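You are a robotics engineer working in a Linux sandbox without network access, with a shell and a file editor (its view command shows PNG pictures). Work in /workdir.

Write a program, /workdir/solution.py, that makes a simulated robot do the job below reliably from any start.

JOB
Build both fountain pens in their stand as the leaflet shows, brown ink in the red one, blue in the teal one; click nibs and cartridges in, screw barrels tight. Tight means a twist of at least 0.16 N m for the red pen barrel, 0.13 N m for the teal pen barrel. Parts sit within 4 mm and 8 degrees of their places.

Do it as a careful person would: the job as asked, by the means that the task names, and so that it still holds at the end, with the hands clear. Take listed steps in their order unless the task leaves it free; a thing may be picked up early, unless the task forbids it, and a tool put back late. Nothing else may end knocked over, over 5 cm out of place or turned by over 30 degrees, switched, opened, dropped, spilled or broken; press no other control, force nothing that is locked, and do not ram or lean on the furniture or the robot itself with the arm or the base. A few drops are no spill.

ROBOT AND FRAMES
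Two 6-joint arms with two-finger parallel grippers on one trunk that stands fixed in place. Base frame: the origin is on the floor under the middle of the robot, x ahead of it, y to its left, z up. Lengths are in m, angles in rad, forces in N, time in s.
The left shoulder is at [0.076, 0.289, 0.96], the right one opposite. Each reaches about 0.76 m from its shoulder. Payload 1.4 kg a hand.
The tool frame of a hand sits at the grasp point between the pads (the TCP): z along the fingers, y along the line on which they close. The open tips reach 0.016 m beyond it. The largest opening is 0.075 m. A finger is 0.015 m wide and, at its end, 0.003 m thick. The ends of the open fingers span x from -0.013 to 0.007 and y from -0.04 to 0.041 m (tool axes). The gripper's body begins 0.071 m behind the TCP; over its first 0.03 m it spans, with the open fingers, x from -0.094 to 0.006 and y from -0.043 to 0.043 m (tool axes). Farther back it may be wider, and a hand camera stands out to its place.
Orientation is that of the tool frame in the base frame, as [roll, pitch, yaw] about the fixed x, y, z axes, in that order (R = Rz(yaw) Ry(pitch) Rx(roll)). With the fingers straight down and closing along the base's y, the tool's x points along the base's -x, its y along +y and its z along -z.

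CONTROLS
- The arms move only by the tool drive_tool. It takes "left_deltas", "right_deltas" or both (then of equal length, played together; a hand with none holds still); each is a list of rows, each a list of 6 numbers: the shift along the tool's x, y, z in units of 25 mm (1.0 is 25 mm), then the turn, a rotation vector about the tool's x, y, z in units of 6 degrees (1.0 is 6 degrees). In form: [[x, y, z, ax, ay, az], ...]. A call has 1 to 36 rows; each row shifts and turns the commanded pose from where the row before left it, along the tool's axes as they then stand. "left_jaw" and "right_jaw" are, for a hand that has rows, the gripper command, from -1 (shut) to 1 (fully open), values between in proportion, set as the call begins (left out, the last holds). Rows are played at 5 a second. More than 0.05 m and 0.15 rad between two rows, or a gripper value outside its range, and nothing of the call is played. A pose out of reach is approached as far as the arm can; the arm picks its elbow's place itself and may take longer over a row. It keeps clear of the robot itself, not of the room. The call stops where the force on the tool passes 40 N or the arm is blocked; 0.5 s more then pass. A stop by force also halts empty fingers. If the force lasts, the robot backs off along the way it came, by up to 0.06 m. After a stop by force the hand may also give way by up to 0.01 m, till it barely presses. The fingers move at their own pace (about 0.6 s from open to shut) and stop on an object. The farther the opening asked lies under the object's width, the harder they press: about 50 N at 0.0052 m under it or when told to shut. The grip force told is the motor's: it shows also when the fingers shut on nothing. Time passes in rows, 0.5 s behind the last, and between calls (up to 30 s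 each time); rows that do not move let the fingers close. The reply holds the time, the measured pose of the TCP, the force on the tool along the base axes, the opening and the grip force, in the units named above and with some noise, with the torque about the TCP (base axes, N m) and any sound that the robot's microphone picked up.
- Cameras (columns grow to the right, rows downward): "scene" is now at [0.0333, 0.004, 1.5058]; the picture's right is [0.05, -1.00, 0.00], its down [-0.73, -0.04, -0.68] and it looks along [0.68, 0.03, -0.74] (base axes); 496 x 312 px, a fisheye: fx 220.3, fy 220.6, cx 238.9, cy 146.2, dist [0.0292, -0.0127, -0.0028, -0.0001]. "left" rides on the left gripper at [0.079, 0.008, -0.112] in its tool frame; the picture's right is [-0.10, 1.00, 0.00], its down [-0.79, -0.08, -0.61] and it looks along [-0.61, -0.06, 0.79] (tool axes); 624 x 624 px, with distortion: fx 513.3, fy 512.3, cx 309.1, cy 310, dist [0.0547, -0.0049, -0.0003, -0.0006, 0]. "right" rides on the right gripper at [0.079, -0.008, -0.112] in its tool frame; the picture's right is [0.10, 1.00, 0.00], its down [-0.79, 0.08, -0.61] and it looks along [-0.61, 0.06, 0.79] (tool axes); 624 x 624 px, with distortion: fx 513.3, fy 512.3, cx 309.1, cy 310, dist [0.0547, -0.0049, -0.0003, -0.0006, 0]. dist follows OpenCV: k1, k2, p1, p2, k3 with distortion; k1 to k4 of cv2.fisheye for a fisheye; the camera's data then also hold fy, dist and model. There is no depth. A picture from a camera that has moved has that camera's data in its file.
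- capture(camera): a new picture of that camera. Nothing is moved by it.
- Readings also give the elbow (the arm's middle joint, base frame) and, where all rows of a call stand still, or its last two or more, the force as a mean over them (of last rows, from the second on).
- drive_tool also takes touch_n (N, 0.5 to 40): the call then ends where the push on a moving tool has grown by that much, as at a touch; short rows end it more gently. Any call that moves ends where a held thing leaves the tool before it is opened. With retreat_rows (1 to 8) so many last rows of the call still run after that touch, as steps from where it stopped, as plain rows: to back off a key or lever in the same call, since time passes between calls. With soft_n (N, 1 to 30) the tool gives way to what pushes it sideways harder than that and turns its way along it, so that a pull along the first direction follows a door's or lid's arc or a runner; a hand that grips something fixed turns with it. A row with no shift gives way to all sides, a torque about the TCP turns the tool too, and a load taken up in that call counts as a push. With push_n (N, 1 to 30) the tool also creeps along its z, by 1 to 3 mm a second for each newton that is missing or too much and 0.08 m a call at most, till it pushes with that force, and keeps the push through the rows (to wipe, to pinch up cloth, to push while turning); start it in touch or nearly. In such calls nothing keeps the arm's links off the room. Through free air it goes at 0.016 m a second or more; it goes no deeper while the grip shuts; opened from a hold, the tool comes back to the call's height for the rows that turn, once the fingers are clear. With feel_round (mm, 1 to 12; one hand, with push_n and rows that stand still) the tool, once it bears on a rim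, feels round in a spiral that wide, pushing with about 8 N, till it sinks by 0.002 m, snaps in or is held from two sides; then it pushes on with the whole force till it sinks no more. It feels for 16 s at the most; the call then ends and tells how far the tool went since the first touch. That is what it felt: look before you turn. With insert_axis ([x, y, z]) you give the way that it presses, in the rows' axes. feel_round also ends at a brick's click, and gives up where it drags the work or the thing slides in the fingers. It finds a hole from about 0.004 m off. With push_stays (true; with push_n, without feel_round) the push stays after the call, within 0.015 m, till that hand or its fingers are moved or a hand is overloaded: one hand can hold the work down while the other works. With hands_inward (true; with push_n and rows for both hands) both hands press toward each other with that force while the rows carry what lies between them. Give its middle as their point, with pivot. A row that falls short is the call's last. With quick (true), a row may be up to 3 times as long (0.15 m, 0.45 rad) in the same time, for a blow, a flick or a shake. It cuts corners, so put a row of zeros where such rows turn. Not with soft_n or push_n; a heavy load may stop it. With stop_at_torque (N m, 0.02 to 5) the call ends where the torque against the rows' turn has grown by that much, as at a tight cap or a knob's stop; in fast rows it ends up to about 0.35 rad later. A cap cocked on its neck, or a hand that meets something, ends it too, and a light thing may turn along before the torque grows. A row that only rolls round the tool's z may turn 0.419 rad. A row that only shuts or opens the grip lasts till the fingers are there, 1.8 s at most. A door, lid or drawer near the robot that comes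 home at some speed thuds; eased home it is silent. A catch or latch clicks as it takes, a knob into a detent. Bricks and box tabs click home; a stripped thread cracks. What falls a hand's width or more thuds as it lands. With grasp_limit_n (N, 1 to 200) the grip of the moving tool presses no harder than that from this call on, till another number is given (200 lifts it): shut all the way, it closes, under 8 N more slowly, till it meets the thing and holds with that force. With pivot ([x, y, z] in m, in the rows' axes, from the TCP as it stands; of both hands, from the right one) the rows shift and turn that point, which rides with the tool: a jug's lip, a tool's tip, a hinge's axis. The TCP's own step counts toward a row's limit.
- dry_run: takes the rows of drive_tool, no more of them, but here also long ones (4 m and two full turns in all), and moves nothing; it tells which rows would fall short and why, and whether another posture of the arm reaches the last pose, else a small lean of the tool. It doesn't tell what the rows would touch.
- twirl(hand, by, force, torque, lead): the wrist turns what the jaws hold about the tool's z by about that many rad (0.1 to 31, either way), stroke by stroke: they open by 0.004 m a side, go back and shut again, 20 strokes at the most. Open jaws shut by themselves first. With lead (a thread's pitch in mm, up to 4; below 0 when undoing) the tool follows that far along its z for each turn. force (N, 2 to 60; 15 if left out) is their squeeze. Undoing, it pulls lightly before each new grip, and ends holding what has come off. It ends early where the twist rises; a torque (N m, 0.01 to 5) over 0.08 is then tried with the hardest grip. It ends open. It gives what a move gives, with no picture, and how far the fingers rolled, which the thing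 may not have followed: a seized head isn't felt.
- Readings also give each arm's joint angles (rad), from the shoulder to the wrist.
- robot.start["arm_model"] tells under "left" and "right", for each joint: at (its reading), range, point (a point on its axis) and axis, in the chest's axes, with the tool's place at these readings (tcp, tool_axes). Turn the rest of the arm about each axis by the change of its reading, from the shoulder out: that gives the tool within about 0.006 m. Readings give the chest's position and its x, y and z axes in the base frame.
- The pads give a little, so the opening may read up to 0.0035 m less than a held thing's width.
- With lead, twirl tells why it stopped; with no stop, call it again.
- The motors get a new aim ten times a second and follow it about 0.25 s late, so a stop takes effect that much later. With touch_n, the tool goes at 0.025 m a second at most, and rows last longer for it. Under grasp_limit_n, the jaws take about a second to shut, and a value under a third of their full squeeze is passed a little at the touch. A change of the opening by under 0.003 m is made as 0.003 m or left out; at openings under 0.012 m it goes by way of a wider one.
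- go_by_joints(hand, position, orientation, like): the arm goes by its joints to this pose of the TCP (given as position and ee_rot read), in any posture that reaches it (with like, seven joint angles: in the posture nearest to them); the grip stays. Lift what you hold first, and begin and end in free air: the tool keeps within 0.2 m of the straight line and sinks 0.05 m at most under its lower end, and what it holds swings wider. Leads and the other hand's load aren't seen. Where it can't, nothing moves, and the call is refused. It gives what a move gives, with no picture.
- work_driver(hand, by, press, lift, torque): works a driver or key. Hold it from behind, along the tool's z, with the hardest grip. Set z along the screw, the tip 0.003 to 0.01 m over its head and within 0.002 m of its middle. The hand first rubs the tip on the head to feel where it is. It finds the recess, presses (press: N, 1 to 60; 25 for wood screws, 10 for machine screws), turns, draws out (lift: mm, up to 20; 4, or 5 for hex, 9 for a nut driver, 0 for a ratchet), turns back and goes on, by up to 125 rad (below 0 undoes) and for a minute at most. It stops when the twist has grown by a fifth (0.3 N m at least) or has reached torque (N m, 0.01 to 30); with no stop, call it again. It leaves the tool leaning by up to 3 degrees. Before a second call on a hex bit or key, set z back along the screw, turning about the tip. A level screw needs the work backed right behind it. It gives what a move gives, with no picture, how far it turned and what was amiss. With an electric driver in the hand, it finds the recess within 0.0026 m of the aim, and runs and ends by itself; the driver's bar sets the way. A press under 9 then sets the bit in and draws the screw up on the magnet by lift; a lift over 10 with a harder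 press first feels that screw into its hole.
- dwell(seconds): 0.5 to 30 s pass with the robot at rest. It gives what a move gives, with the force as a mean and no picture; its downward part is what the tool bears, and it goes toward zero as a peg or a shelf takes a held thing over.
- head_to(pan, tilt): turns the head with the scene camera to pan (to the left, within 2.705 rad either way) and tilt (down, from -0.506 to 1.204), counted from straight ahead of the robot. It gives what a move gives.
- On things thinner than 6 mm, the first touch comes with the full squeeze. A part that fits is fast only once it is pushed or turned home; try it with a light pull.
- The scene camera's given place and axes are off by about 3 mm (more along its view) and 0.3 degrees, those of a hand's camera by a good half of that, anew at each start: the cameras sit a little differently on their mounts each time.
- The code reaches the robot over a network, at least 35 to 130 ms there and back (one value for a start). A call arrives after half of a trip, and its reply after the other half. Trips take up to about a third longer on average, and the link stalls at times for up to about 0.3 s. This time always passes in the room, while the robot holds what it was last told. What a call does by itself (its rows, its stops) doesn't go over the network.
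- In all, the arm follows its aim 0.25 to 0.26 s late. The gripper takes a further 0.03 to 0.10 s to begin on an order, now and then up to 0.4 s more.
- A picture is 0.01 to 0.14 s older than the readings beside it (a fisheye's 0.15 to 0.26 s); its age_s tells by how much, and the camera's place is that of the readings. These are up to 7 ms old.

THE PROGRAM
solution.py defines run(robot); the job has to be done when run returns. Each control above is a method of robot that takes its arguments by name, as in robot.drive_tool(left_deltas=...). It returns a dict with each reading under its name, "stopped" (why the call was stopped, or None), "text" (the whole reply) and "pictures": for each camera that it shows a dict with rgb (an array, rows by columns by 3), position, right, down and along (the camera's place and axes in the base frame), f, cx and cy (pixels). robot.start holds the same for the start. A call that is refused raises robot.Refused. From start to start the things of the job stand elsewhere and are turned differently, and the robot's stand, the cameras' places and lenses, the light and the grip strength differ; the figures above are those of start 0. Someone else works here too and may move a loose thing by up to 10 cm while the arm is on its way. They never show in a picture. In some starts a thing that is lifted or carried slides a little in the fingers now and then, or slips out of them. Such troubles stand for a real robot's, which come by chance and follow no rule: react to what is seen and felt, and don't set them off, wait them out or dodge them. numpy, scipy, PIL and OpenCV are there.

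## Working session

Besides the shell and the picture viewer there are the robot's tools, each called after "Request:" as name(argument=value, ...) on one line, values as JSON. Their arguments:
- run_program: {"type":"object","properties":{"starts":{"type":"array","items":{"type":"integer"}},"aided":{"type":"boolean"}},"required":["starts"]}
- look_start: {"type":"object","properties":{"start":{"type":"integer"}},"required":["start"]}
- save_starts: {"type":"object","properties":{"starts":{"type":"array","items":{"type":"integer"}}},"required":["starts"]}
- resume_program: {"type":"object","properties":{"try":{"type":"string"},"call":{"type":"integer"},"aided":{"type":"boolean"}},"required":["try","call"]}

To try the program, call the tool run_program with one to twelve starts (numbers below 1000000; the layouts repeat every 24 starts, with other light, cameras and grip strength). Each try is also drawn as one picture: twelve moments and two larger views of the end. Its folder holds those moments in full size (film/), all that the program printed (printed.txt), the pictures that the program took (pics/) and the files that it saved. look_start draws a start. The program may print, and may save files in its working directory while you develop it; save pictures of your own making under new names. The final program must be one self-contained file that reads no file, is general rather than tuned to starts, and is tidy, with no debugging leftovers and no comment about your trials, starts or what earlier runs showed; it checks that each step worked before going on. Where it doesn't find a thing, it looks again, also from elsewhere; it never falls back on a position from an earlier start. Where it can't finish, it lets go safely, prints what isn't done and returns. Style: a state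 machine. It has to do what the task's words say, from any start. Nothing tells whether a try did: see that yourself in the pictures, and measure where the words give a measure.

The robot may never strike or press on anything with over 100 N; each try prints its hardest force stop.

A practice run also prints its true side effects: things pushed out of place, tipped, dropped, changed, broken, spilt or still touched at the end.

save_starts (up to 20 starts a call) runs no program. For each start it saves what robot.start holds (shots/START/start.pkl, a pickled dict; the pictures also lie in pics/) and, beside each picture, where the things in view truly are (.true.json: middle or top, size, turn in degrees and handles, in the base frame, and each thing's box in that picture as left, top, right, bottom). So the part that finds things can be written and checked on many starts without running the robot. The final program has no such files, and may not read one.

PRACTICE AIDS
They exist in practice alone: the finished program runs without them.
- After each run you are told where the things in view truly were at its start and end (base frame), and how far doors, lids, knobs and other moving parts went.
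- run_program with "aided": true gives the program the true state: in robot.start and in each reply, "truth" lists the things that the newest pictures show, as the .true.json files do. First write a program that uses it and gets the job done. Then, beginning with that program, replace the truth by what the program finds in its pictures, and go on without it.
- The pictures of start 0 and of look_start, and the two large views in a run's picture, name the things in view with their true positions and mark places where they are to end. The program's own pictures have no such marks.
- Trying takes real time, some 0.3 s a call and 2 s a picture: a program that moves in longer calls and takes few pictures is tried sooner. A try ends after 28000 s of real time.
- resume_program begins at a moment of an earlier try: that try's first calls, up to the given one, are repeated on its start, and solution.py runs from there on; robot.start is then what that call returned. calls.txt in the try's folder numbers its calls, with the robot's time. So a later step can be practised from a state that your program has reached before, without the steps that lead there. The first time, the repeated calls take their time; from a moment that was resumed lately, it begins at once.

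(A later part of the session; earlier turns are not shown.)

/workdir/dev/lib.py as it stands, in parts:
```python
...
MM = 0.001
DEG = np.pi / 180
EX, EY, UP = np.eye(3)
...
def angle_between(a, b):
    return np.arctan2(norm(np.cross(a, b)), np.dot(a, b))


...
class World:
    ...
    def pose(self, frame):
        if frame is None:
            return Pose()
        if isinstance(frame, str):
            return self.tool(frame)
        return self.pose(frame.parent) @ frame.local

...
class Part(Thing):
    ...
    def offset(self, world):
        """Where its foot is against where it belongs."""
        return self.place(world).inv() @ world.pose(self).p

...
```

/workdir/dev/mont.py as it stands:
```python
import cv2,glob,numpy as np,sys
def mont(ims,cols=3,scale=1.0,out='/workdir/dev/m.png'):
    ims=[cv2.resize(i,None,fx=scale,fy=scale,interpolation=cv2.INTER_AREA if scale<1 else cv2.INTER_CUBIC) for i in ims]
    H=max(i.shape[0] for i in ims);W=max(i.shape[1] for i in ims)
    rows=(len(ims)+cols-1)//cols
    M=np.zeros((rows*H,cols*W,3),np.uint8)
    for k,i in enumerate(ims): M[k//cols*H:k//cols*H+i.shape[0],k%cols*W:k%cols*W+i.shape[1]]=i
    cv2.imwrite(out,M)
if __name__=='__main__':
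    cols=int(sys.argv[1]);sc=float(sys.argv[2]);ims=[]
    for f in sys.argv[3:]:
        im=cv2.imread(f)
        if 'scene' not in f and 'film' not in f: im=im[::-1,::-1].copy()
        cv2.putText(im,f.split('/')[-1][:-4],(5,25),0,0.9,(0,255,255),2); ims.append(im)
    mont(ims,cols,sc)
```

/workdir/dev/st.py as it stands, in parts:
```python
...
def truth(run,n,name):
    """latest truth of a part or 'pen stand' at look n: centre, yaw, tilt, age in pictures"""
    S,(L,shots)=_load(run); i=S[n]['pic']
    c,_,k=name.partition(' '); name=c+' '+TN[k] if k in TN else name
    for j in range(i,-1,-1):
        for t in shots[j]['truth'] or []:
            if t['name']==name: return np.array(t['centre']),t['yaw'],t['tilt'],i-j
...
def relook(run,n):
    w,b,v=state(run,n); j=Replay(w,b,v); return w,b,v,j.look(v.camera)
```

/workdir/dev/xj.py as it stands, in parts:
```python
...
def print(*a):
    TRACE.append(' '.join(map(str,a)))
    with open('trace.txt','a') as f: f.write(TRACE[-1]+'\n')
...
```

```bash
cd /workdir/dev; cat src/i_bench.py; sed -n 305,352p src/j_job.py
```

```text
# ---------------------------------------------------------------------------------------------
# The things on the table
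# ---------------------------------------------------------------------------------------------


class Bench:
    """The stand, the holders and the parts, and how they are found."""

    def __init__(self, world):
        self.world = world
        self.stand = Thing("stand", STAND)
        self.holders = [Thing("holder", HOLDER), Thing("holder", HOLDER)]
        self.parts = []
        for pen in (RED, TEAL):
            base = self.stand
            for kind in (CAP, NIB, INK, BARREL):
                self.parts.append(Part(kind, INK_FOR[pen] if kind is INK else pen, base))
                base = base if kind is INK else self.parts[-1]
        self.overview = self.leaflet = None

    def of_kind(self, kind):
        return [part for part in self.parts if part.kind is kind]

    def survey(self, view):
        """Finds the big things in a picture of the head's camera; False if one is missing."""
        world, eye = self.world, self.world.eye(view)
        solids, found = [], []
        for shape, pattern, least in ((LEAFLET, LEAFLET_PATTERN, 0.55), (STAND, STAND_PATTERN, 1.0),
                                      (HOLDER, HOLDER_PATTERN, 0.58), (HOLDER, HOLDER_PATTERN, 0.58)):
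            score, pose = pattern.spot(view, eye, solids)
            if score < least:
                return False
            solids.append((shape, pose))
            found.append(pose)
        first = self.stand.local is None
        poses = found[1:2] + (self.stock(view, found[2:]) if first else self.match_holders(found[2:]))
        self.leaflet = found[0]
        world.scenery = [(piece, self.leaflet) for piece in LEAFLET_PIECES]
        for thing, pose in zip([self.stand] + self.holders, poses):
            world.put(thing, None, pose, 1.5 * DEG * UP, 5 * MM * LEVEL)
        if first:
            for holder in self.holders:
                world.put(Thing("peg", PEG), holder, BARREL.slot, 0, 0)
            for part in self.parts:
                if part.holder:
                    self.put_in_slot(part, part.holder)
        self.overview = view
        return True

    def stock(self, view, poses):
        """Tells which way round the holders stand and which parts each one has; gives their poses."""
        def fits(part, pose):
            nearby = [(pose @ part.kind.slot).shifted(shift) for shift in np.mgrid[-2:3, -4:5, :1].reshape(3, -1).T * 3 * MM]
            return likeness(view, self.world.eye(view), part.shape, nearby, HOLDER.height - part.kind.slot.p[2] + 3 * MM).max()

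        def best_order(parts, poses):
            return max((sum(map(fits, order, poses)), i, order) for i, order in enumerate((parts, parts[::-1])))

        ways = itertools.product(*[(pose, pose @ Pose(rot_z(np.pi))) for pose in poses])
        poses = max(ways, key=lambda way: sum(best_order(self.of_kind(kind), way)[0] for kind in (CAP, BARREL)))
        for kind in (CAP, INK, BARREL):
            for part, holder in zip(best_order(self.of_kind(kind), poses)[2], self.holders):
                part.holder = holder
        return list(poses)

    def match_holders(self, poses):
        """The poses in the order of the holders, each the way round that it was before."""
        poses = min((poses, poses[::-1]), key=lambda order: sum(norm(pose.p - holder.local.p)
                                                                for pose, holder in zip(order, self.holders)))
        return [pose if pose.R[:, 0] @ holder.local.R[:, 0] > 0 else pose @ Pose(rot_z(np.pi))
                for pose, holder in zip(poses, self.holders)]

    def put_in_slot(self, part, holder):
        self.world.put(part, holder, part.kind.slot, 1 * DEG * LEVEL, 0.4 * MM, 10 * MM)

    def put_in_base(self, part, rise, doubt):
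        self.world.put(part, part.base, part.seat.shifted(rise * UP), 1.5 * DEG * LEVEL,
                       0.3 * MM * LEVEL + doubt * UP, min(part.kind.entry, 30 * MM) / 2)

    def find_lying(self, view, part, expected=None):
        """Looks in a picture for a part that lies about, be it where it is expected or anywhere else."""
        score, pose = spot_lying(self.world, view, part)
        if view.fisheye:
            if score > 0.2:
                self.world.put_lying(part, pose, 5 * MM)
            return score > 0.2
        guesses = [(expected, 5 * MM)] if expected else []
        if score > 0.2:
            guesses += [(pose.turned(rot_z(turn), pose.along(part.shape.middle_of(part.colour))), 10 * MM) for turn in (0, np.pi)]
        return self.world.adopt(view, part, guesses)

    def find_standing(self, view, part):
        """Looks in a hand's picture for a part in its base or in its holder."""
        for holder in [None] + (self.holders if part.holder else []):
            if holder:
                self.put_in_slot(part, holder)
            else:
                self.put_in_base(part, part.kind.loose, 4 * MM)
            if self.world.refit(view, part):
                return True
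            self.world.forget(part)
        return False

    def let_leaflet_give(self, point):
        """Counts on the leaflet yielding a little to a hand that works at this point."""
        ways = 15 * MM * np.array([EX, EY, -EY])
        way = ways[LEAFLET.distance(self.leaflet.inv() @ point - ways).argmax()]
        self.world.scenery = [(piece, self.leaflet @ Pose(p=way)) for piece in LEAFLET_PIECES]

    def footprint(self):
        """The corners of the big things; what lies between them is surely table."""
        solids = [(thing.shape, self.world.pose(thing)) for thing in [self.stand] + self.holders] + self.world.scenery
        return np.vstack([pose @ shape.corners for shape, pose in solids])

    def distance_to_things(self, points):
        world = self.world
        solids = [(thing.shape, world.pose(thing)) for thing in world.things if thing.parent not in HANDS] + world.scenery
        return np.min([shape.distance(pose.inv() @ points) for shape, pose in solids], 0)

    def in_sight(self, view, points):
        """Which of the points lie well within a picture, with nothing before them."""
        eye = self.world.eye(view)
        depth = cast_all(self.world.solids(view.camera), eye.p, unit(points - eye.p))[0]
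        seen_from = eye.inv() @ points
        return view.inside(view.pixels(seen_from), 0.08 * view.size) & (depth > norm(seen_from)) & (seen_from[:, 2] > 0.6 * norm(seen_from))

    def search_spots(self, near):
        """Where a part may lie within reach. What the head cannot see comes first, then what is near a point."""
        spots = table_grid(0.02) + 7 * MM * UP
        reach = np.min([norm(spots - arm_base(hand)) for hand in HANDS], 0)
        spots = spots[(Convex(self.footprint()).distance(spots) < 0.1) & (self.distance_to_things(spots) > 0.01) & (reach < 0.72)]
        return spots[np.argsort(norm(spots - near) + 0.25 * self.in_sight(self.overview, spots))]

    def free_spots(self, room, hand):
        """Points of the table that are this far from all things: between them or, where the head sees table,
        before them. Those that are handiest for a hand come first."""
        view, corners, spots = self.overview, self.footprint(), table_grid(0.025)
        free = self.distance_to_things(spots + 2 * MM * UP) > room
        around = view.pixels(view.given.inv() @ (spots[:, None] + circle(np.zeros(3), 0.05, 0.03)[0]))
        pale = bilinear(view.colour_map(PALE, 1), around).min(1) > 0.4
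        between, before = (Convex(np.vstack([corners, corners - ahead * EX])).distance(spots + MM * UP) < 0 for ahead in (0, 0.13))
        spots = spots[free & (between | before & pale)]
        return spots[np.argsort(unhandiness(spots, hand))[:45]]


def table_grid(step):
    return np.mgrid[0.2:0.8:step, -0.49:0.5:step, :1].reshape(3, -1).T + TABLE * UP
        rig.jaw(hand, 2 * part.shape.radius + 14 * MM)
        middle = pose.along(part.kind.waist) * LEVEL + (TABLE + part.shape.radius) * UP
        world.put_lying(part, lying_pose(middle, part.kind.waist, bearing(pose.axis)), 5 * MM)
        self.back_off(hand)
        self.spot_again(hand, part)
        part.troubles += 0.5
        return self.choose

    def set_down(self):
        """Lets go of a part that can be neither put in nor laid level, just over a free spot."""
        part, hand = self.part, self.part.parent
        part.troubles += 2
        for spot in self.bench.free_spots(0.03, hand):
            R = tool_axes(bearing(spot - arm_base(hand)), 10 * DEG)
            ends = [R @ part.local.along(height) for height in (0, part.shape.length)]
            tool = Pose(R, spot + max(18 * MM, *(4 * MM - end[2] for end in ends)) * UP)
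            if self.rig.travel(hand, tool.shifted(0.035 * UP)):
                self.rig.slide(hand, tool, free=False)
                self.rig.jaw(hand, TURN_GAP)
                self.lose(part)
                self.back_off(hand)
                return self.choose
        raise Trouble("there is no place to set it down")

    def recover(self):
        """Frees the fingers of what they are not carrying, backs off and looks at the table anew."""
        for hand in sorted(HANDS, key=lambda hand: -self.world.tool(hand).p[2]):
            with contextlib.suppress(Trouble):
                self.withdraw(hand)
        return self.survey

    def finish(self):
        """Leaves both hands empty and clear of the table."""
        for part in self.bench.parts:
            if part.held:
                self.part = part
                with contextlib.suppress(Trouble):
                    self.set_down()
        self.recover()
        for hand in HANDS:
            with contextlib.suppress(Trouble):
                self.rig.park(hand)

    def report(self):
        missing = [part.name for part in self.bench.parts if not part.done]
        print("Not done: " + ", ".join(missing) if missing else "Both pens are built.")

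    # Looking
```

View /workdir/dev/m.png

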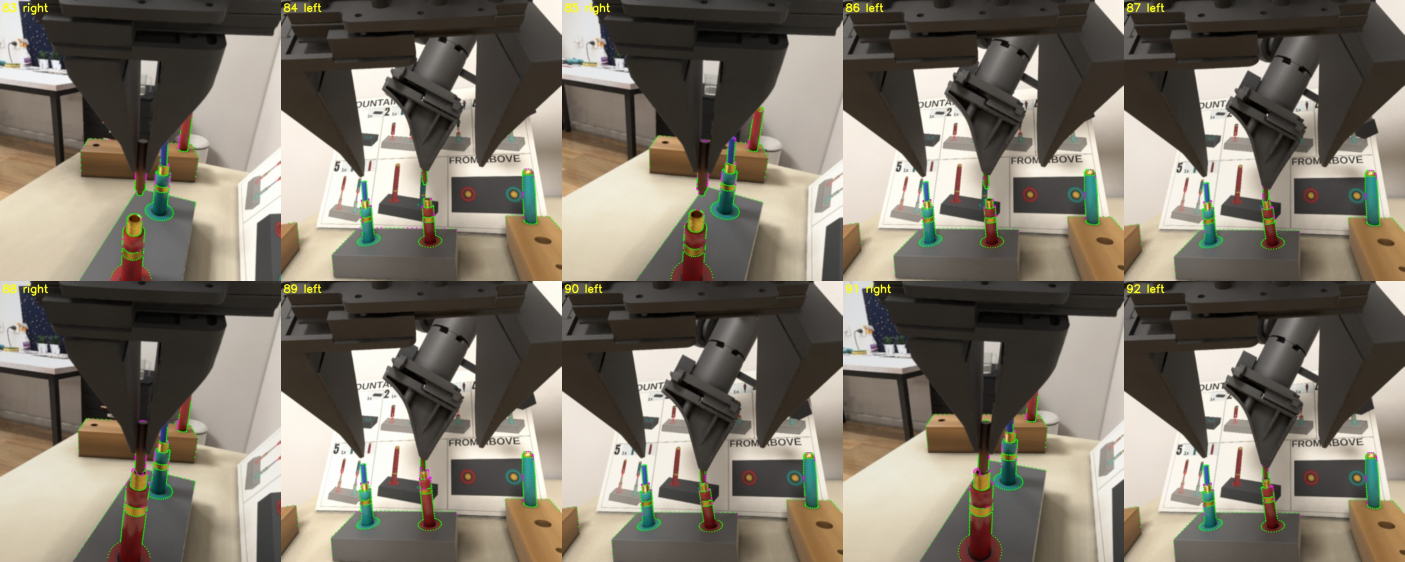

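```bash
cd /workdir/dev; cat t11.py; cat mv.py | head -30; python3 mv.py 035_start11 red | head -30
```

```text
from st import *
import sys
from mont import mont
ims=[]
for a in sys.argv[2:]:
    run,ns=a.split(':')
    for n in map(int,ns.split(',')):
        w0,b0,v=state(run,n); w,b,v,seen=relook(run,n); p=b.part; t=truth(run,n,p.name)
        f=lambda w,p:'%.0f'%(angle_between(w.pose(p).axis,UP)/DEG)
        print(run,n,v.camera[0],seen.get(p),'lean before',f(w0,b0.part),'after',f(w,p),'truth',t[2],'age',t[3],'err',((w.pose(p).along(p.shape.length/2)-t[0])/MM).round(1))
        c=w.pose(p).along(p.shape.length*.6); e=w.eye(v); q=e.inv()@c; uv=v.pixels(q[None])[0]; r=float(sys.argv[1])*MM*v.focal[0]/q[2]; S=340
        im=np.clip(v.image[:,:,::-1],0,255).astype(np.uint8); M=cv2.getRotationMatrix2D(tuple(map(float,uv)),180,S/(2*r)); M[:,2]+=S/2-uv
        o=np.clip(cv2.warpAffine(im,M,(S,S),flags=cv2.INTER_CUBIC)*1.3,0,255).astype(np.uint8); e=w.edges(v,[p])
        if len(e):
            sh,fd=v.find_edges(e,2.0)
            for u,d,k in zip(e.uv@M[:,:2].T+M[:,2],sh,fd): cv2.circle(o,tuple(np.round(u*8).astype(int)),9,(0,255,0) if k and abs(d)<1.3 else (255,0,255),-1,cv2.LINE_AA,3)
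        cv2.putText(o,'%s %d'%(run[9:],n),(3,15),0,.5,(255,0,255),1); ims.append(o)
mont(ims,4,1.0)
"""mv.py RUN : when did things move (truth), by call"""
import sys,data,numpy as np
L,_=data.load(sys.argv[1]); L=[l for l in L if l[0]!='note']; last={}
words=sys.argv[2:] or ['holder','stand','leaflet']
for i,(n,k,r) in enumerate(L):
    for t in r.get('truth') or []:
        if not any(w in t['name'] for w in words): continue
        key=t['name']+('L' if t['centre'][1]>0.05 else 'R')*('holder' in t['name']); c=np.array(t['centre'])*1000
        if key in last and (np.linalg.norm(c-last[key][0])>1.9 or abs(t['yaw']-last[key][1])>1.5 and 'holder' in key): print(key,'calls',last[key][2],i,last[key][0],last[key][1],'->',c,t['yaw'],t['tilt'])
        last[key]=(c,t['yaw'],i)
red desk pen cap calls 67 68 [675. 189. 794.] -25.0 -> [676. 189. 834.] -25.0 0
red desk pen cap calls 69 70 [676. 189. 834.] -25.0 -> [677. 189. 836.] -25.0 1
red desk pen cap calls 71 72 [677. 189. 837.] -25.0 -> [545. -11. 820.] -35.0 1
red desk pen cap calls 78 79 [546. -11. 821.] -35.0 -> [547. -12. 871.] -35.0 1
red desk pen cap calls 81 82 [548. -12. 872.] -35.0 -> [354. 403. 972.] -37.0 33
red desk pen cap calls 82 83 [354. 403. 972.] -37.0 -> [258. 427. 982.] -41.0 36
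red desk pen cap calls 86 87 [258. 427. 983.] -41.0 -> [553. 140. 879.] -104.0 8
red desk pen cap calls 87 88 [553. 140. 879.] -104.0 -> [551.  -4. 817.] -125.0 3
red desk pen cap calls 94 95 [552.  -5. 819.] -125.0 -> [549. -15. 814.] -126.0 3
red desk pen cap calls 95 96 [549. -15. 814.] -126.0 -> [551. -14. 814.] -126.0 3
red desk pen cap calls 102 103 [551. -14. 814.] -126.0 -> [548. -13. 803.] -126.0 2
red desk pen cap calls 103 104 [548. -13. 803.] -126.0 -> [548. -12. 781.] -125.0 0
red desk pen cap calls 106 107 [548. -12. 781.] -125.0 -> [547. -12. 778.] -116.0 0
red nib section calls 235 236 [494. 112. 748.] 128.0 -> [497. 110. 748.] 132.0 89
red nib section calls 236 237 [497. 110. 748.] 132.0 -> [498. 110. 787.] 132.0 89
red nib section calls 238 239 [498. 110. 787.] 132.0 -> [499. 110. 789.] 133.0 89
red nib section calls 240 241 [499. 110. 789.] 133.0 -> [436. 155. 809.] 143.0 118
red nib section calls 241 242 [436. 155. 809.] 143.0 -> [421. 128. 828.] -132.0 97
red nib section calls 242 243 [421. 128. 828.] -132.0 -> [451. 118. 780.] -29.0 90
red nib section calls 245 246 [452. 118. 780.] -30.0 -> [452. 116. 757.] -30.0 90
red nib section calls 247 248 [453. 116. 757.] -31.0 -> [452. 115. 752.] -31.0 90
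red nib section calls 248 249 [452. 115. 752.] -31.0 -> [451. 116. 748.] -30.0 90
red nib section calls 251 252 [451. 115. 748.] -29.0 -> [449. 117. 748.] 150.0 90
red nib section calls 275 276 [449. 117. 748.] 150.0 -> [451. 116. 748.] 151.0 90
red nib section calls 276 277 [451. 116. 748.] 151.0 -> [453. 116. 789.] 151.0 90
red nib section calls 278 279 [453. 116. 789.] 151.0 -> [529.   3. 892.] 135.0 7
red nib section calls 279 280 [529.   3. 892.] 135.0 -> [549.  -9. 854.] 134.0 1
red nib section calls 285 286 [550.  -9. 855.] 134.0 -> [551. -11. 853.] 134.0 0
red nib section calls 286 287 [551. -11. 853.] 134.0 -> [550. -11. 850.] 133.0 0
red nib section calls 299 300 [550. -12. 852.] 132.0 -> [547. -10. 834.] 132.0 1
```

```bash
cd /workdir/dev; cat > t30.py <<'E'
from st import *
import sys,data
run=sys.argv[1]
for n in map(int,sys.argv[2].split(',')):
    w,b,v,seen=relook(run,n); p=b.part
    t=truth(run,n,p.name); c=truth(run,n,p.cap.name)
    print(n,v.camera[0],'off',(p.offset(w)/MM).round(1),'capoff',(p.cap.offset(w)/MM).round(1),'lean part %.1f pen %.1f rel %.1f'%(angle_between(w.pose(p).axis,UP)/DEG,angle_between(w.pose(p.cap).axis,UP)/DEG,angle_between(w.pose(p).axis,w.pose(p.cap).axis)/DEG),'truth',t and (t[0],t[2]),c and (c[0],c[2]))
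E
export OMP_NUM_THREADS=1; python3 t30.py 035_start11 85,86,87,88,89,90,91,92; python3 cl.py 035_start11 430 470 right | cut -c1-150; grep -n "class Cart\|def cartridge_shape" -A12 src/b2_parts.py; grep -n "def nib_shape" -A16 src/b2_parts.py
```

```text
85 r off [-3.5  1.2 25.9] capoff [0.3 0.2 0.3] lean part 1.6 pen 0.4 rel 1.8 truth (array([ 0.55, -0.01,  0.86]), 1) (array([ 0.55, -0.01,  0.78]), 0)
86 l off [-3.   1.3 26.3] capoff [0.4 0.2 0.3] lean part 1.4 pen 0.5 rel 1.7 truth (array([ 0.55, -0.01,  0.86]), 1) (array([ 0.55, -0.01,  0.78]), 0)
87 l off [ 0.2 -1.6  9.8] capoff [ 1.3 -0.1  0.1] lean part 1.4 pen 4.9 rel 6.3 truth (array([ 0.55, -0.01,  0.85]), 2) (array([ 0.55, -0.01,  0.78]), 4)
88 r off [-2.4 -0.5  7.3] capoff [-0.  -0.  16.1] lean part 1.6 pen 2.3 rel 3.7 truth (array([ 0.55, -0.01,  0.86]), 2) (array([ 0.55, -0.01,  0.79]), 3)
89 l off [-1.9 -0.4  8.9] capoff [-0.1 -0.2 15.4] lean part 2.4 pen 2.6 rel 4.8 truth (array([ 0.55, -0.01,  0.86]), 2) (array([ 0.55, -0.01,  0.79]), 3)
90 l off [-0.8 -0.8  9.6] capoff [ 1.4 -0.3  0.1] lean part 2.6 pen 6.2 rel 5.9 truth (array([ 0.55, -0.01,  0.85]), 3) (array([ 0.55, -0.01,  0.78]), 5)
91 r off [-5.  -1.1  6.3] capoff [ 0.2 -0.3  8.3] lean part 3.4 pen 1.8 rel 2.8 truth (array([ 0.55, -0.01,  0.85]), 3) (array([ 0.55, -0.01,  0.78]), 3)
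92 l off [-0.1 -1.3  9.6] capoff [ 1.1 -0.2  5.6] lean part 3.3 pen 5.0 rel 5.5 truth (array([ 0.55, -0.01,  0.85]), 3) (array([ 0.55, -0.01,  0.78]), 3)
430 go_by r 0 q [ 26.2  57.6  44.   53.8  69.7 -35.2] p [549. -22. 879.] F [3. 2. 0.] g6.1  
431 go_by r 0 q [ 26.2  57.7  43.8  53.9  69.7 -35.6] p [549. -21. 879.] F [-2. -1. -2.] g6.1  
432 go_by r 0 q [ 26.2  57.6  44.   53.8  69.7 -35.9] p [549. -22. 879.] F [ 4.  2. -0.] g6.1  
433 go_by r 0 q [ 26.2  57.6  43.9  53.9  69.7 -35.7] p [549. -22. 879.] F [ 0.  0. -0.] g6.1  
434 go_by r 0 q [ 26.2  57.6  44.   53.8  69.7 -35.7] p [549. -22. 879.] F [4. 2. 1.] g6.1  
435 go_by r 0 q [ 26.2  57.6  43.9  53.9  69.7 -35.5] p [549. -22. 879.] F [ 1.  0. -0.] g6.1  
436 go_by r 0 q [ 26.2  57.6  44.   53.8  69.7 -35.5] p [549. -22. 879.] F [4. 2. 0.] g6.1  
437 drive r 7 q [ 26.2  59.4  43.8  53.9  69.7 -35.6] p [546. -23. 863.] F [-5. -2.  1.] g6.1  
438 drive r 7 q [ 26.5  56.2  50.8  46.6  70.8 -29.8] p [549. -19. 862.] F [11.  5.  2.] g6.1  
439 cap left
440 drive r 4 q [ 26.5  55.3  49.6  48.3  71.4 -29.5] p [549. -20. 875.] F [-2. -1. -4.] g6.1  
441 go_by r 0 q [ 26.4  55.3  49.4  48.5  71.4 -29.5] p [549. -20. 876.] F [ 1.  0. -0.] g6.1  
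442 cap right
443 cap left
444 go_by r 0 q [ 26.4  55.4  49.3  48.6  70.9 -31.7] p [551. -21. 876.] F [-4. -2. -1.] g6.1  
445 go_by r 0 q [ 26.4  55.3  49.4  48.5  70.9 -32. ] p [550. -20. 876.] F [ 2.  0. -0.] g6.1  
446 go_by r 0 q [ 26.4  55.3  49.4  48.5  70.9 -31.8] p [551. -21. 876.] F [-2.  0. -2.] g6.1  
447 go_by r 0 q [ 26.3  55.4  49.3  48.6  70.9 -31.7] p [551. -21. 876.] F [-5. -2. -2.] g6.1  
448 go_by r 0 q [ 26.3  55.3  49.3  48.5  70.9 -31.5] p [551. -21. 876.] F [-2. -2.  0.] g6.1  
449 go_by r 0 q [ 26.3  55.4  49.2  48.6  70.9 -31.5] p [551. -21. 876.] F [-5. -2. -2.] g6.1  
450 go_by r 0 q [ 26.3  55.3  49.3  48.5  70.9 -31.2] p [550. -20. 876.] F [-2. -1. -1.] g6.1  
451 go_by r 0 q [ 26.4  55.3  49.3  48.5  70.9 -31.2] p [550. -20. 876.] F [-2. -0. -0.] g6.1  
452 go_by r 0 q [ 26.3  55.3  49.3  48.5  70.9 -31.6] p [551. -21. 876.] F [-1. -0. -0.] g6.1  
453 go_by r 0 q [ 26.3  55.3  49.3  48.5  70.9 -31.6] p [551. -21. 876.] F [-1. -0. -1.] g6.1  
454 go_by r 0 q [ 26.3  55.3  49.3  48.5  70.9 -31.3] p [551. -21. 877.] F [ 1. -0. -1.] g6.1  
455 go_by r 0 q [ 26.3  55.3  49.3  48.5  70.9 -31.4] p [551. -21. 877.] F [-0.  0. -1.] g6.1  
456 go_by r 0 q [ 26.3  55.4  49.3  48.5  70.9 -31.4] p [550. -21. 876.] F [-3. -2.  2.] g6.1  
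457 go_by r 0 q [ 26.4  55.4  49.3  48.5  70.9 -31.4] p [550. -20. 876.] F [-2. -0. -1.] g6.1  
458 go_by r 0 q [ 26.3  55.3  49.3  48.5  70.9 -31.7] p [551. -21. 877.] F [-0.  1. -0.] g6.1  
459 go_by r 0 q [ 26.4  55.3  49.3  48.5  70.9 -31.6] p [551. -20. 877.] F [ 0. -0. -2.] g6.1  
460 drive r 7 q [ 26.4  57.   49.2  48.6  70.9 -31.6] p [548. -22. 861.] F [-4. -3.  4.] g6.1  
461 drive r 5 q [ 25.5  61.7  40.4  53.9  68.7 -29.8] p [554. -20. 861.] F [-14.  -6.   3.] g6.1  
462 cap left
463 drive r 4 q [ 25.5  63.5  35.4  58.   68.6 -29.7] p [553. -20. 866.] F [-12.  -6.  -2.] g6.1  
464 go_by r 0 q [ 25.5  63.2  35.8  57.8  68.6 -29.8] p [553. -20. 868.] F [-2. -1. -1.] g6.1  
465 cap right
466 cap left
470 drive r 2 q [ 25.6  63.4  35.3  58.1  68.6 -29.8] p [553. -19. 868.] F [-7. -2. -3.] g6.1  
12:def cartridge_shape(colour):
13-    return Lathe([(0, 0, colour), (2, 0, colour), (2.3, 3.2, colour), (3.5, 4.2, colour), (3.5, 37.5, colour),
14-                  (3, 38, colour), (0, 38, colour)])
15-
16-
17-def barrel_shape(colour):
18-    return Lathe([(0, 40, BLACK), (6, 40, BLACK), (6, 0, BLACK), (8, 0, colour), (8, 40, colour),
19-                  (6.7, 68, colour), (6.3, 70.5, GOLD), (4.5, 74, GOLD), (0, 74, GOLD)])
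20-
21-
22-SOCKET_X = {RED: 45 * MM, TEAL: -45 * MM}
23-STAND = Block((160, 75, 32), GREY, [(45, 16, RED), (45, 8.4, BLACK), (-45, 16, TEAL), (-45, 8.4, BLACK)])
24-HOLDER = Block((190, 60, 46), WOOD, [])
6:def nib_shape(colour):
7-    return Lathe([(0, 0, HIDDEN), (3, 6, HIDDEN), (3.6, 21, HIDDEN), (4.8, 21, BLACK), (5.6, 39, BLACK),
8-                  (7.8, 39, colour), (7.8, 51.5, colour), (5.3, 51.5, colour), (5.3, 62, GOLD), (4, 62, GOLD),
9-                  (4, 50, GOLD), (0, 50, GOLD)])
10-
11-
12-def cartridge_shape(colour):
13-    return Lathe([(0, 0, colour), (2, 0, colour), (2.3, 3.2, colour), (3.5, 4.2, colour), (3.5, 37.5, colour),
14-                  (3, 38, colour), (0, 38, colour)])
15-
16-
17-def barrel_shape(colour):
18-    return Lathe([(0, 40, BLACK), (6, 40, BLACK), (6, 0, BLACK), (8, 0, colour), (8, 40, colour),
19-                  (6.7, 68, colour), (6.3, 70.5, GOLD), (4.5, 74, GOLD), (0, 74, GOLD)])
20-
21-
22-SOCKET_X = {RED: 45 * MM, TEAL: -45 * MM}
```

```bash
cd /workdir/dev; cat src/e_rig.py
```

```text
# ---------------------------------------------------------------------------------------------
# Driving the arms
# ---------------------------------------------------------------------------------------------

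STIFFNESS = np.array([80.0, 80.0, 80.0, 10.0, 10.0, 10.0])
FRICTION_BAND = np.array([0.35, 1.5, 1.0, 1.2, 0.92, 0.78]) * DEG
FRICTION_BIAS = np.array([0, -0.25, -0.2, 0, 0, 0]) * DEG
JOINT_SCATTER = np.array([0.06, 0.3, 0.4, 0.3, 0.1, 0.2]) * DEG
TRUST = np.array([0.5, 0.35, 0.3, 0.3, 0.5, 0.4])
PRESSING_WAY = np.array([0, 1, 0, -0.5, 0, 0])
MOST_TURN_LEAD = 18.5 * DEG
MOST_WRIST_LEAD = 8 * DEG
FULL_GAP = 0.075
FULL_SQUEEZE = 200
REST_ROW = [0.0] * 6


class Trouble(Exception):
    """A step did not work out."""


def within_range(q):
    return np.clip(q, JOINT_LOW + 0.02, JOINT_HIGH - 0.01)


class Servo:
    """One arm's commanded joints. A joint moves only once its aim leads it by enough to beat its
    friction; that lead is learnt for both ways."""

    def __init__(self, hand, q):
        self.hand, self.aim = hand, q.copy()
        self.forth, self.back = FRICTION_BIAS + FRICTION_BAND, FRICTION_BIAS - FRICTION_BAND

    def load(self, q):
        """The friction of the shoulder and of the elbow grows with the weight on them."""
        _, points, axes = arm_chain(self.hand, q)
        lever = np.abs(np.cross(axes[1:3], points[4] - points[1:3])[:, 2])
        return np.r_[1, (lever + 0.04) / [0.39, 0.29], 1, 1, 1]

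    def lead(self, q, way=0):
        return self.load(q) * (self.forth * (1 + way) + self.back * (1 - way)) / 2

    def aims_along(self, q, path):
        """Aims that draw the joints from q through the path, and the way that each joint goes last."""
        lead, way, aims = self.aim - q, np.zeros(6), []
        for goal in path:
            moving = np.abs(goal - q) > 0.015 * DEG
            way = np.where(moving, np.sign(goal - q), way)
            wanted = np.where(moving, self.lead(goal, way), lead)
            if not aims and np.abs(wanted - lead).max() > 0.3 * DEG:
                aims.append(q + lead + 0.9 * (wanted - lead))
            q, lead = np.where(moving, goal, q), wanted
            aims.append(q + lead)
        return aims, way

    def learn(self, before, after, aim, way):
        stuck = np.abs(after - before) < 0.03 * DEG
        surprise = (aim - after + way * stuck * 0.04 * DEG - self.lead(after, way)) / self.load(after)
        change = np.abs(way) * np.clip(surprise, -DEG, DEG) * np.where(stuck, 0.7, TRUST)
        shared = np.clip(norm(after - before) / (8 * DEG), 0, 0.5)
        self.forth = self.forth + change * np.where(way > 0, 1, shared)
        self.back = self.back + change * np.where(way < 0, 1, shared)
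        width = np.clip(self.forth - self.back, 1.2 * FRICTION_BAND, 3.2 * FRICTION_BAND)
        self.forth, self.back = (np.where(way < 0, self.back + width, self.forth),
                                 np.where(way < 0, self.back, self.forth - width))

    def rows(self, aims):
        """The rows of drive_tool that lead through these aims."""
        rows = []
        for aim in aims:
            aim = within_range(aim)
            start, end = forward(self.hand, self.aim), forward(self.hand, aim)
            count = int(max(norm(end.p - start.p) / 0.035, np.abs(aim - self.aim).sum() / 0.14)) + 1
            for share in np.arange(1, count + 1) / count:
                end = forward(self.hand, self.aim + share * (aim - self.aim))
                step = start.inv() @ end
                rows.append(np.r_[step.p / 0.025, vec_of(step.R) / (6 * DEG)].tolist())
                start = end
            self.aim = aim
        return rows


class Rig:
    """The robot, kept in step with the filter."""

    def __init__(self, robot):
        self.robot = robot
        start = robot.start
        pictures = {hand: start["pictures"].get(hand) or robot.capture(camera=hand)["pictures"][hand] for hand in HANDS}
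        views = [View(hand, pictures[hand]) for hand in HANDS]
        self.world = World({view.camera: self.read_pose(start, view.camera).inv() @ view.given for view in views})
        self.reply = None
        self.sounds = ""
        self.take(start)
        for view in views:
            self.world.sight_fingers(view)
        self.servos = {hand: Servo(hand, self.joints(hand)) for hand in HANDS}
        for hand in HANDS:
            self.rest(hand)

    # Readings

    @staticmethod
    def read_pose(reply, hand):
        return Pose(Rotation.from_euler("xyz", reply[hand + "_ee_rot"]).as_matrix(), reply[hand + "_position"])

    def joints(self, hand):
        return self.world.arms[hand].q

    def gap(self, hand):
        return self.world.arms[hand].gap

    def force(self, hand):
        return np.array(self.reply[hand + "_ft_force"])

    def pressed(self, hand):
        """Whether the force on the tool is more than the joints' friction explains."""
        return self.force(hand)[2] > 8 or norm(self.force(hand)) > 14

    def twist_on(self, hand, line):
        """The torque on the tool about the z axis of a pose."""
        lever = self.world.tool(hand).p - line.p
        return (self.reply[hand + "_torque"] + np.cross(lever, self.force(hand))) @ line.axis

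    def take(self, reply):
        self.reply = reply
        self.sounds += str(reply.get("heard") or "")
        for hand in HANDS:
            self.take_joints(hand, np.delete(reply[hand + "_joint angles"], 2), self.read_pose(reply, hand))
            self.world.arms[hand].gap = reply[hand + "_finger_gap"]
        return reply

    def take_joints(self, hand, q, pose):
        """The joint angles are told coarsely; the tool's pose refines them."""
        tool = forward(hand, q)
        weight = np.array([6, 6, 6, 1, 1, 1])
        J = jacobian(hand, q, tool.p) * weight[:, None]
        left = np.r_[pose.p - tool.p, vec_of(pose.R @ tool.R.T)] * weight
        self.world.joints_read(hand, q + np.linalg.solve(J.T @ J + 0.1 * np.eye(6), J.T @ left))

    def picture(self, camera):
        view = View(camera, self.robot.capture(camera=camera)["pictures"][camera])
        if camera in HANDS:
            self.take_joints(camera, self.joints(camera), view.given @ self.world.arms[camera].mount.inv())
            self.world.sight_fingers(view)
        return view

    def head_picture(self, pan, tilt):
        self.take(self.robot.head_to(pan=pan, tilt=tilt))
        return self.picture("scene")

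    # Moves

    def send(self, hand, aims, gap=None, squeeze=FULL_SQUEEZE, wait=0, rest=1):
        """Plays the aims between rows of waiting and of rest; the fingers start for `gap` at once."""
        servo = self.servos[hand]
        rows = [REST_ROW] * wait + servo.rows(aims) + [REST_ROW] * rest
        options = {}
        if gap is not None:
            options = {hand + "_jaw": float(np.clip(2 * gap / FULL_GAP - 1, -1, 1)), "grasp_limit_n": squeeze}
        for first in range(0, len(rows), 36):
            reply = self.take(self.robot.drive_tool(**{hand + "_deltas": rows[first:first + 36]}, **options))
            if reply["stopped"] or "out of reach" in reply["text"]:
                servo.aim = self.joints(hand).copy()
                self.set_aim(hand, servo.aim + servo.lead(servo.aim))
                raise Trouble(f"the {hand} arm was stopped ({reply['stopped'] or 'out of reach'})")

    def set_aim(self, hand, aim):
        """Sets the commanded joints outright; False if that is refused."""
        aim = within_range(aim)
        tool = forward(hand, aim)
        try:
            self.take(self.robot.go_by_joints(hand=hand, position=tool.p.tolist(), like=np.insert(aim, 2, 0).tolist(),
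                                              orientation=Rotation.from_matrix(tool.R).as_euler("xyz").tolist()))
        except self.robot.Refused:
            return False
        self.servos[hand].aim = aim
        return True

    def step_to(self, hand, aim):
        """A short step of the aim in free air. Rows are the second choice: at full reach they lose a little of it."""
        if not self.set_aim(hand, aim):
            self.send(hand, [aim])

    def rest(self, hand):
        """Puts each aim midway in its joint's friction, so that the joint stays put while others move."""
        self.step_to(hand, self.joints(hand) + self.servos[hand].lead(self.joints(hand)))

    def follow(self, hand, path, free=True, **options):
        """Draws the joint readings through the path; in free air the friction is learnt on the way."""
        servo, before = self.servos[hand], self.joints(hand)
        aims, way = servo.aims_along(before, path)
        self.send(hand, aims, **options)
        if free:
            self.rest(hand)
            miss = forward(hand, self.joints(hand)).inv() @ forward(hand, path[-1])
            if norm(miss.p) > 0.025 or norm(vec_of(miss.R)) > 6 * DEG:
                raise Trouble(f"the {hand} arm does not follow")
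            servo.learn(before, self.joints(hand), aims[-1], way)

    def nudge(self, hand, step):
        """Moves joints by a small step in free air."""
        servo, before, way = self.servos[hand], self.joints(hand), np.sign(step)
        aim = before + step + servo.lead(before, way)
        self.step_to(hand, aim)
        self.rest(hand)
        servo.learn(before, self.joints(hand), aim, way)

    def readings_for(self, hand, tools):
        path = [self.world.arms[hand].read_joints(tool) for tool in tools]
        if any(joint_margin(q) < 0 for q in path):
            raise Trouble(f"the {hand} arm does not reach that far")
        return path

    def slide(self, hand, goal, **options):
        """Goes straight to a true tool pose."""
        start = self.world.tool(hand)
        count = int(max(norm(goal.p - start.p), 0.1 * norm(vec_of(start.R.T @ goal.R))) / 0.008) + 1
        tools = [start.toward(goal, (i + 1) / count) for i in range(count)]
        self.follow(hand, self.readings_for(hand, tools), **options)

    def travel(self, hand, goal, widening=0.15, **options):
        """Goes round everything to a true tool pose; False if there is no way."""
        q = self.world.arms[hand].read_joints(goal)
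        gap = max(self.gap(hand), options.get("gap") or 0)
        route = plan_route(Room(self.world, hand), q, gap, widening) if joint_margin(q) > 0 else None
        if route:
            self.follow(hand, route, **options)
        return bool(route)

    def park(self, hand):
        goal = self.world.arms[hand].tool(parked(hand))
        if norm(self.world.tool(hand).p - goal.p) < 0.04:
            return
        if not any(self.travel(hand, goal, widening) for widening in (0.15, 0.04, 0, -0.04)):
            raise Trouble(f"the {hand} arm has no free way back")

    def miss(self, hand, goal, point):
        """The shift of a point in the tool's frame, and the turn, that are left to the goal."""
        tool = self.world.tool(hand)
        return goal @ point - tool @ point, vec_of(goal.R @ tool.R.T)

    def settle(self, hand, goal, tolerance, point=(0, 0, 0), slack=(UP, 1.0), turn=2 * DEG, tries=6):
        """Brings a point of the tool to its place in the goal pose, and tells how far off it stays. Along the
        direction in `slack` it may be that many times further off, and it may be turned by `turn`.
        Each joint that moves adds its own scatter, so as few move as will do."""
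        direction, times = slack
        weight = np.diag([1, 1, 1] + [tolerance / turn] * 3)
        weight[:3, :3] -= (1 - 1 / times) * np.outer(direction, direction)
        for attempt in range(tries + 1):
            wanted = weight @ np.concatenate(self.miss(hand, goal, point))
            off = max(norm(np.cross(wanted[:3], direction)), abs(wanted[:3] @ direction), norm(wanted[3:]))
            if off < tolerance * (1 + 0.07 * attempt) or attempt == tries or (attempt and self.pressed(hand)):
                return off
            J = weight @ jacobian(hand, self.world.arms[hand].true_joints(self.joints(hand)), self.world.tool(hand) @ point)
            used = np.array(list(itertools.product((0, 1), repeat=6))[1:])
            normal = J.T @ J * used[:, None] * used[..., None] + 1e-6 * np.eye(6)
            steps = np.linalg.solve(normal, (J.T @ wanted * used)[..., None])[..., 0]
            cost = norm(steps @ J.T - wanted) ** 2 + used @ (norm(J.T) * JOINT_SCATTER) ** 2
            self.nudge(hand, steps[cost.argmin()] * used[cost.argmin()])

    def on_shoulder_arc(self, hand, tool, height):
        """The pose that the shoulder alone takes a tool pose to, this much higher up. With only one joint
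        moving, friction cannot bend the tool's path."""
        _, points, axes = arm_chain(hand, self.world.arms[hand].true_joints(self.joints(hand)))
        shoulder, axis = self.world.arms[hand].base @ points[1], self.world.arms[hand].base.R @ axes[1]
        return tool.turned(rot_vec(axis * height / np.cross(axis, tool.p - shoulder)[2]), shoulder)

    def swing(self, hand, height):
        """Raises or lowers the tool by the shoulder alone."""
        q, tool = self.joints(hand), forward(hand, self.joints(hand))
        step = np.eye(6)[1] * height / jacobian(hand, q, tool.p)[2, 1]
        self.follow(hand, [q + share * step for share in np.linspace(0.2, 1, 5)], free=False)

    def jaw(self, hand, gap, squeeze=FULL_SQUEEZE):
        self.send(hand, [], gap, squeeze, rest=2 if squeeze == FULL_SQUEEZE else 6)

    def relax(self, hand):
        """Takes the strain out of the arm, so that it does not jump when the fingers open."""
        self.send(hand, [self.joints(hand) + self.servos[hand].lead(self.joints(hand))])

    def bearing_aim(self, hand, q, point, force):
        """The aim at which the tool, held up at these readings, bears on a point of it with a force.
        None if the aim would be turned so far from the tool that the arm counts as blocked."""
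        true = self.world.arms[hand].true_joints(q)
        J = jacobian(hand, true, forward(hand, true) @ point)
        lead = J[:3].T @ force / STIFFNESS + self.servos[hand].lead(q, PRESSING_WAY * np.any(force))
        return q + lead if norm(J[3:] @ lead) < MOST_TURN_LEAD and np.abs(lead[3:]).max() < MOST_WRIST_LEAD else None
```

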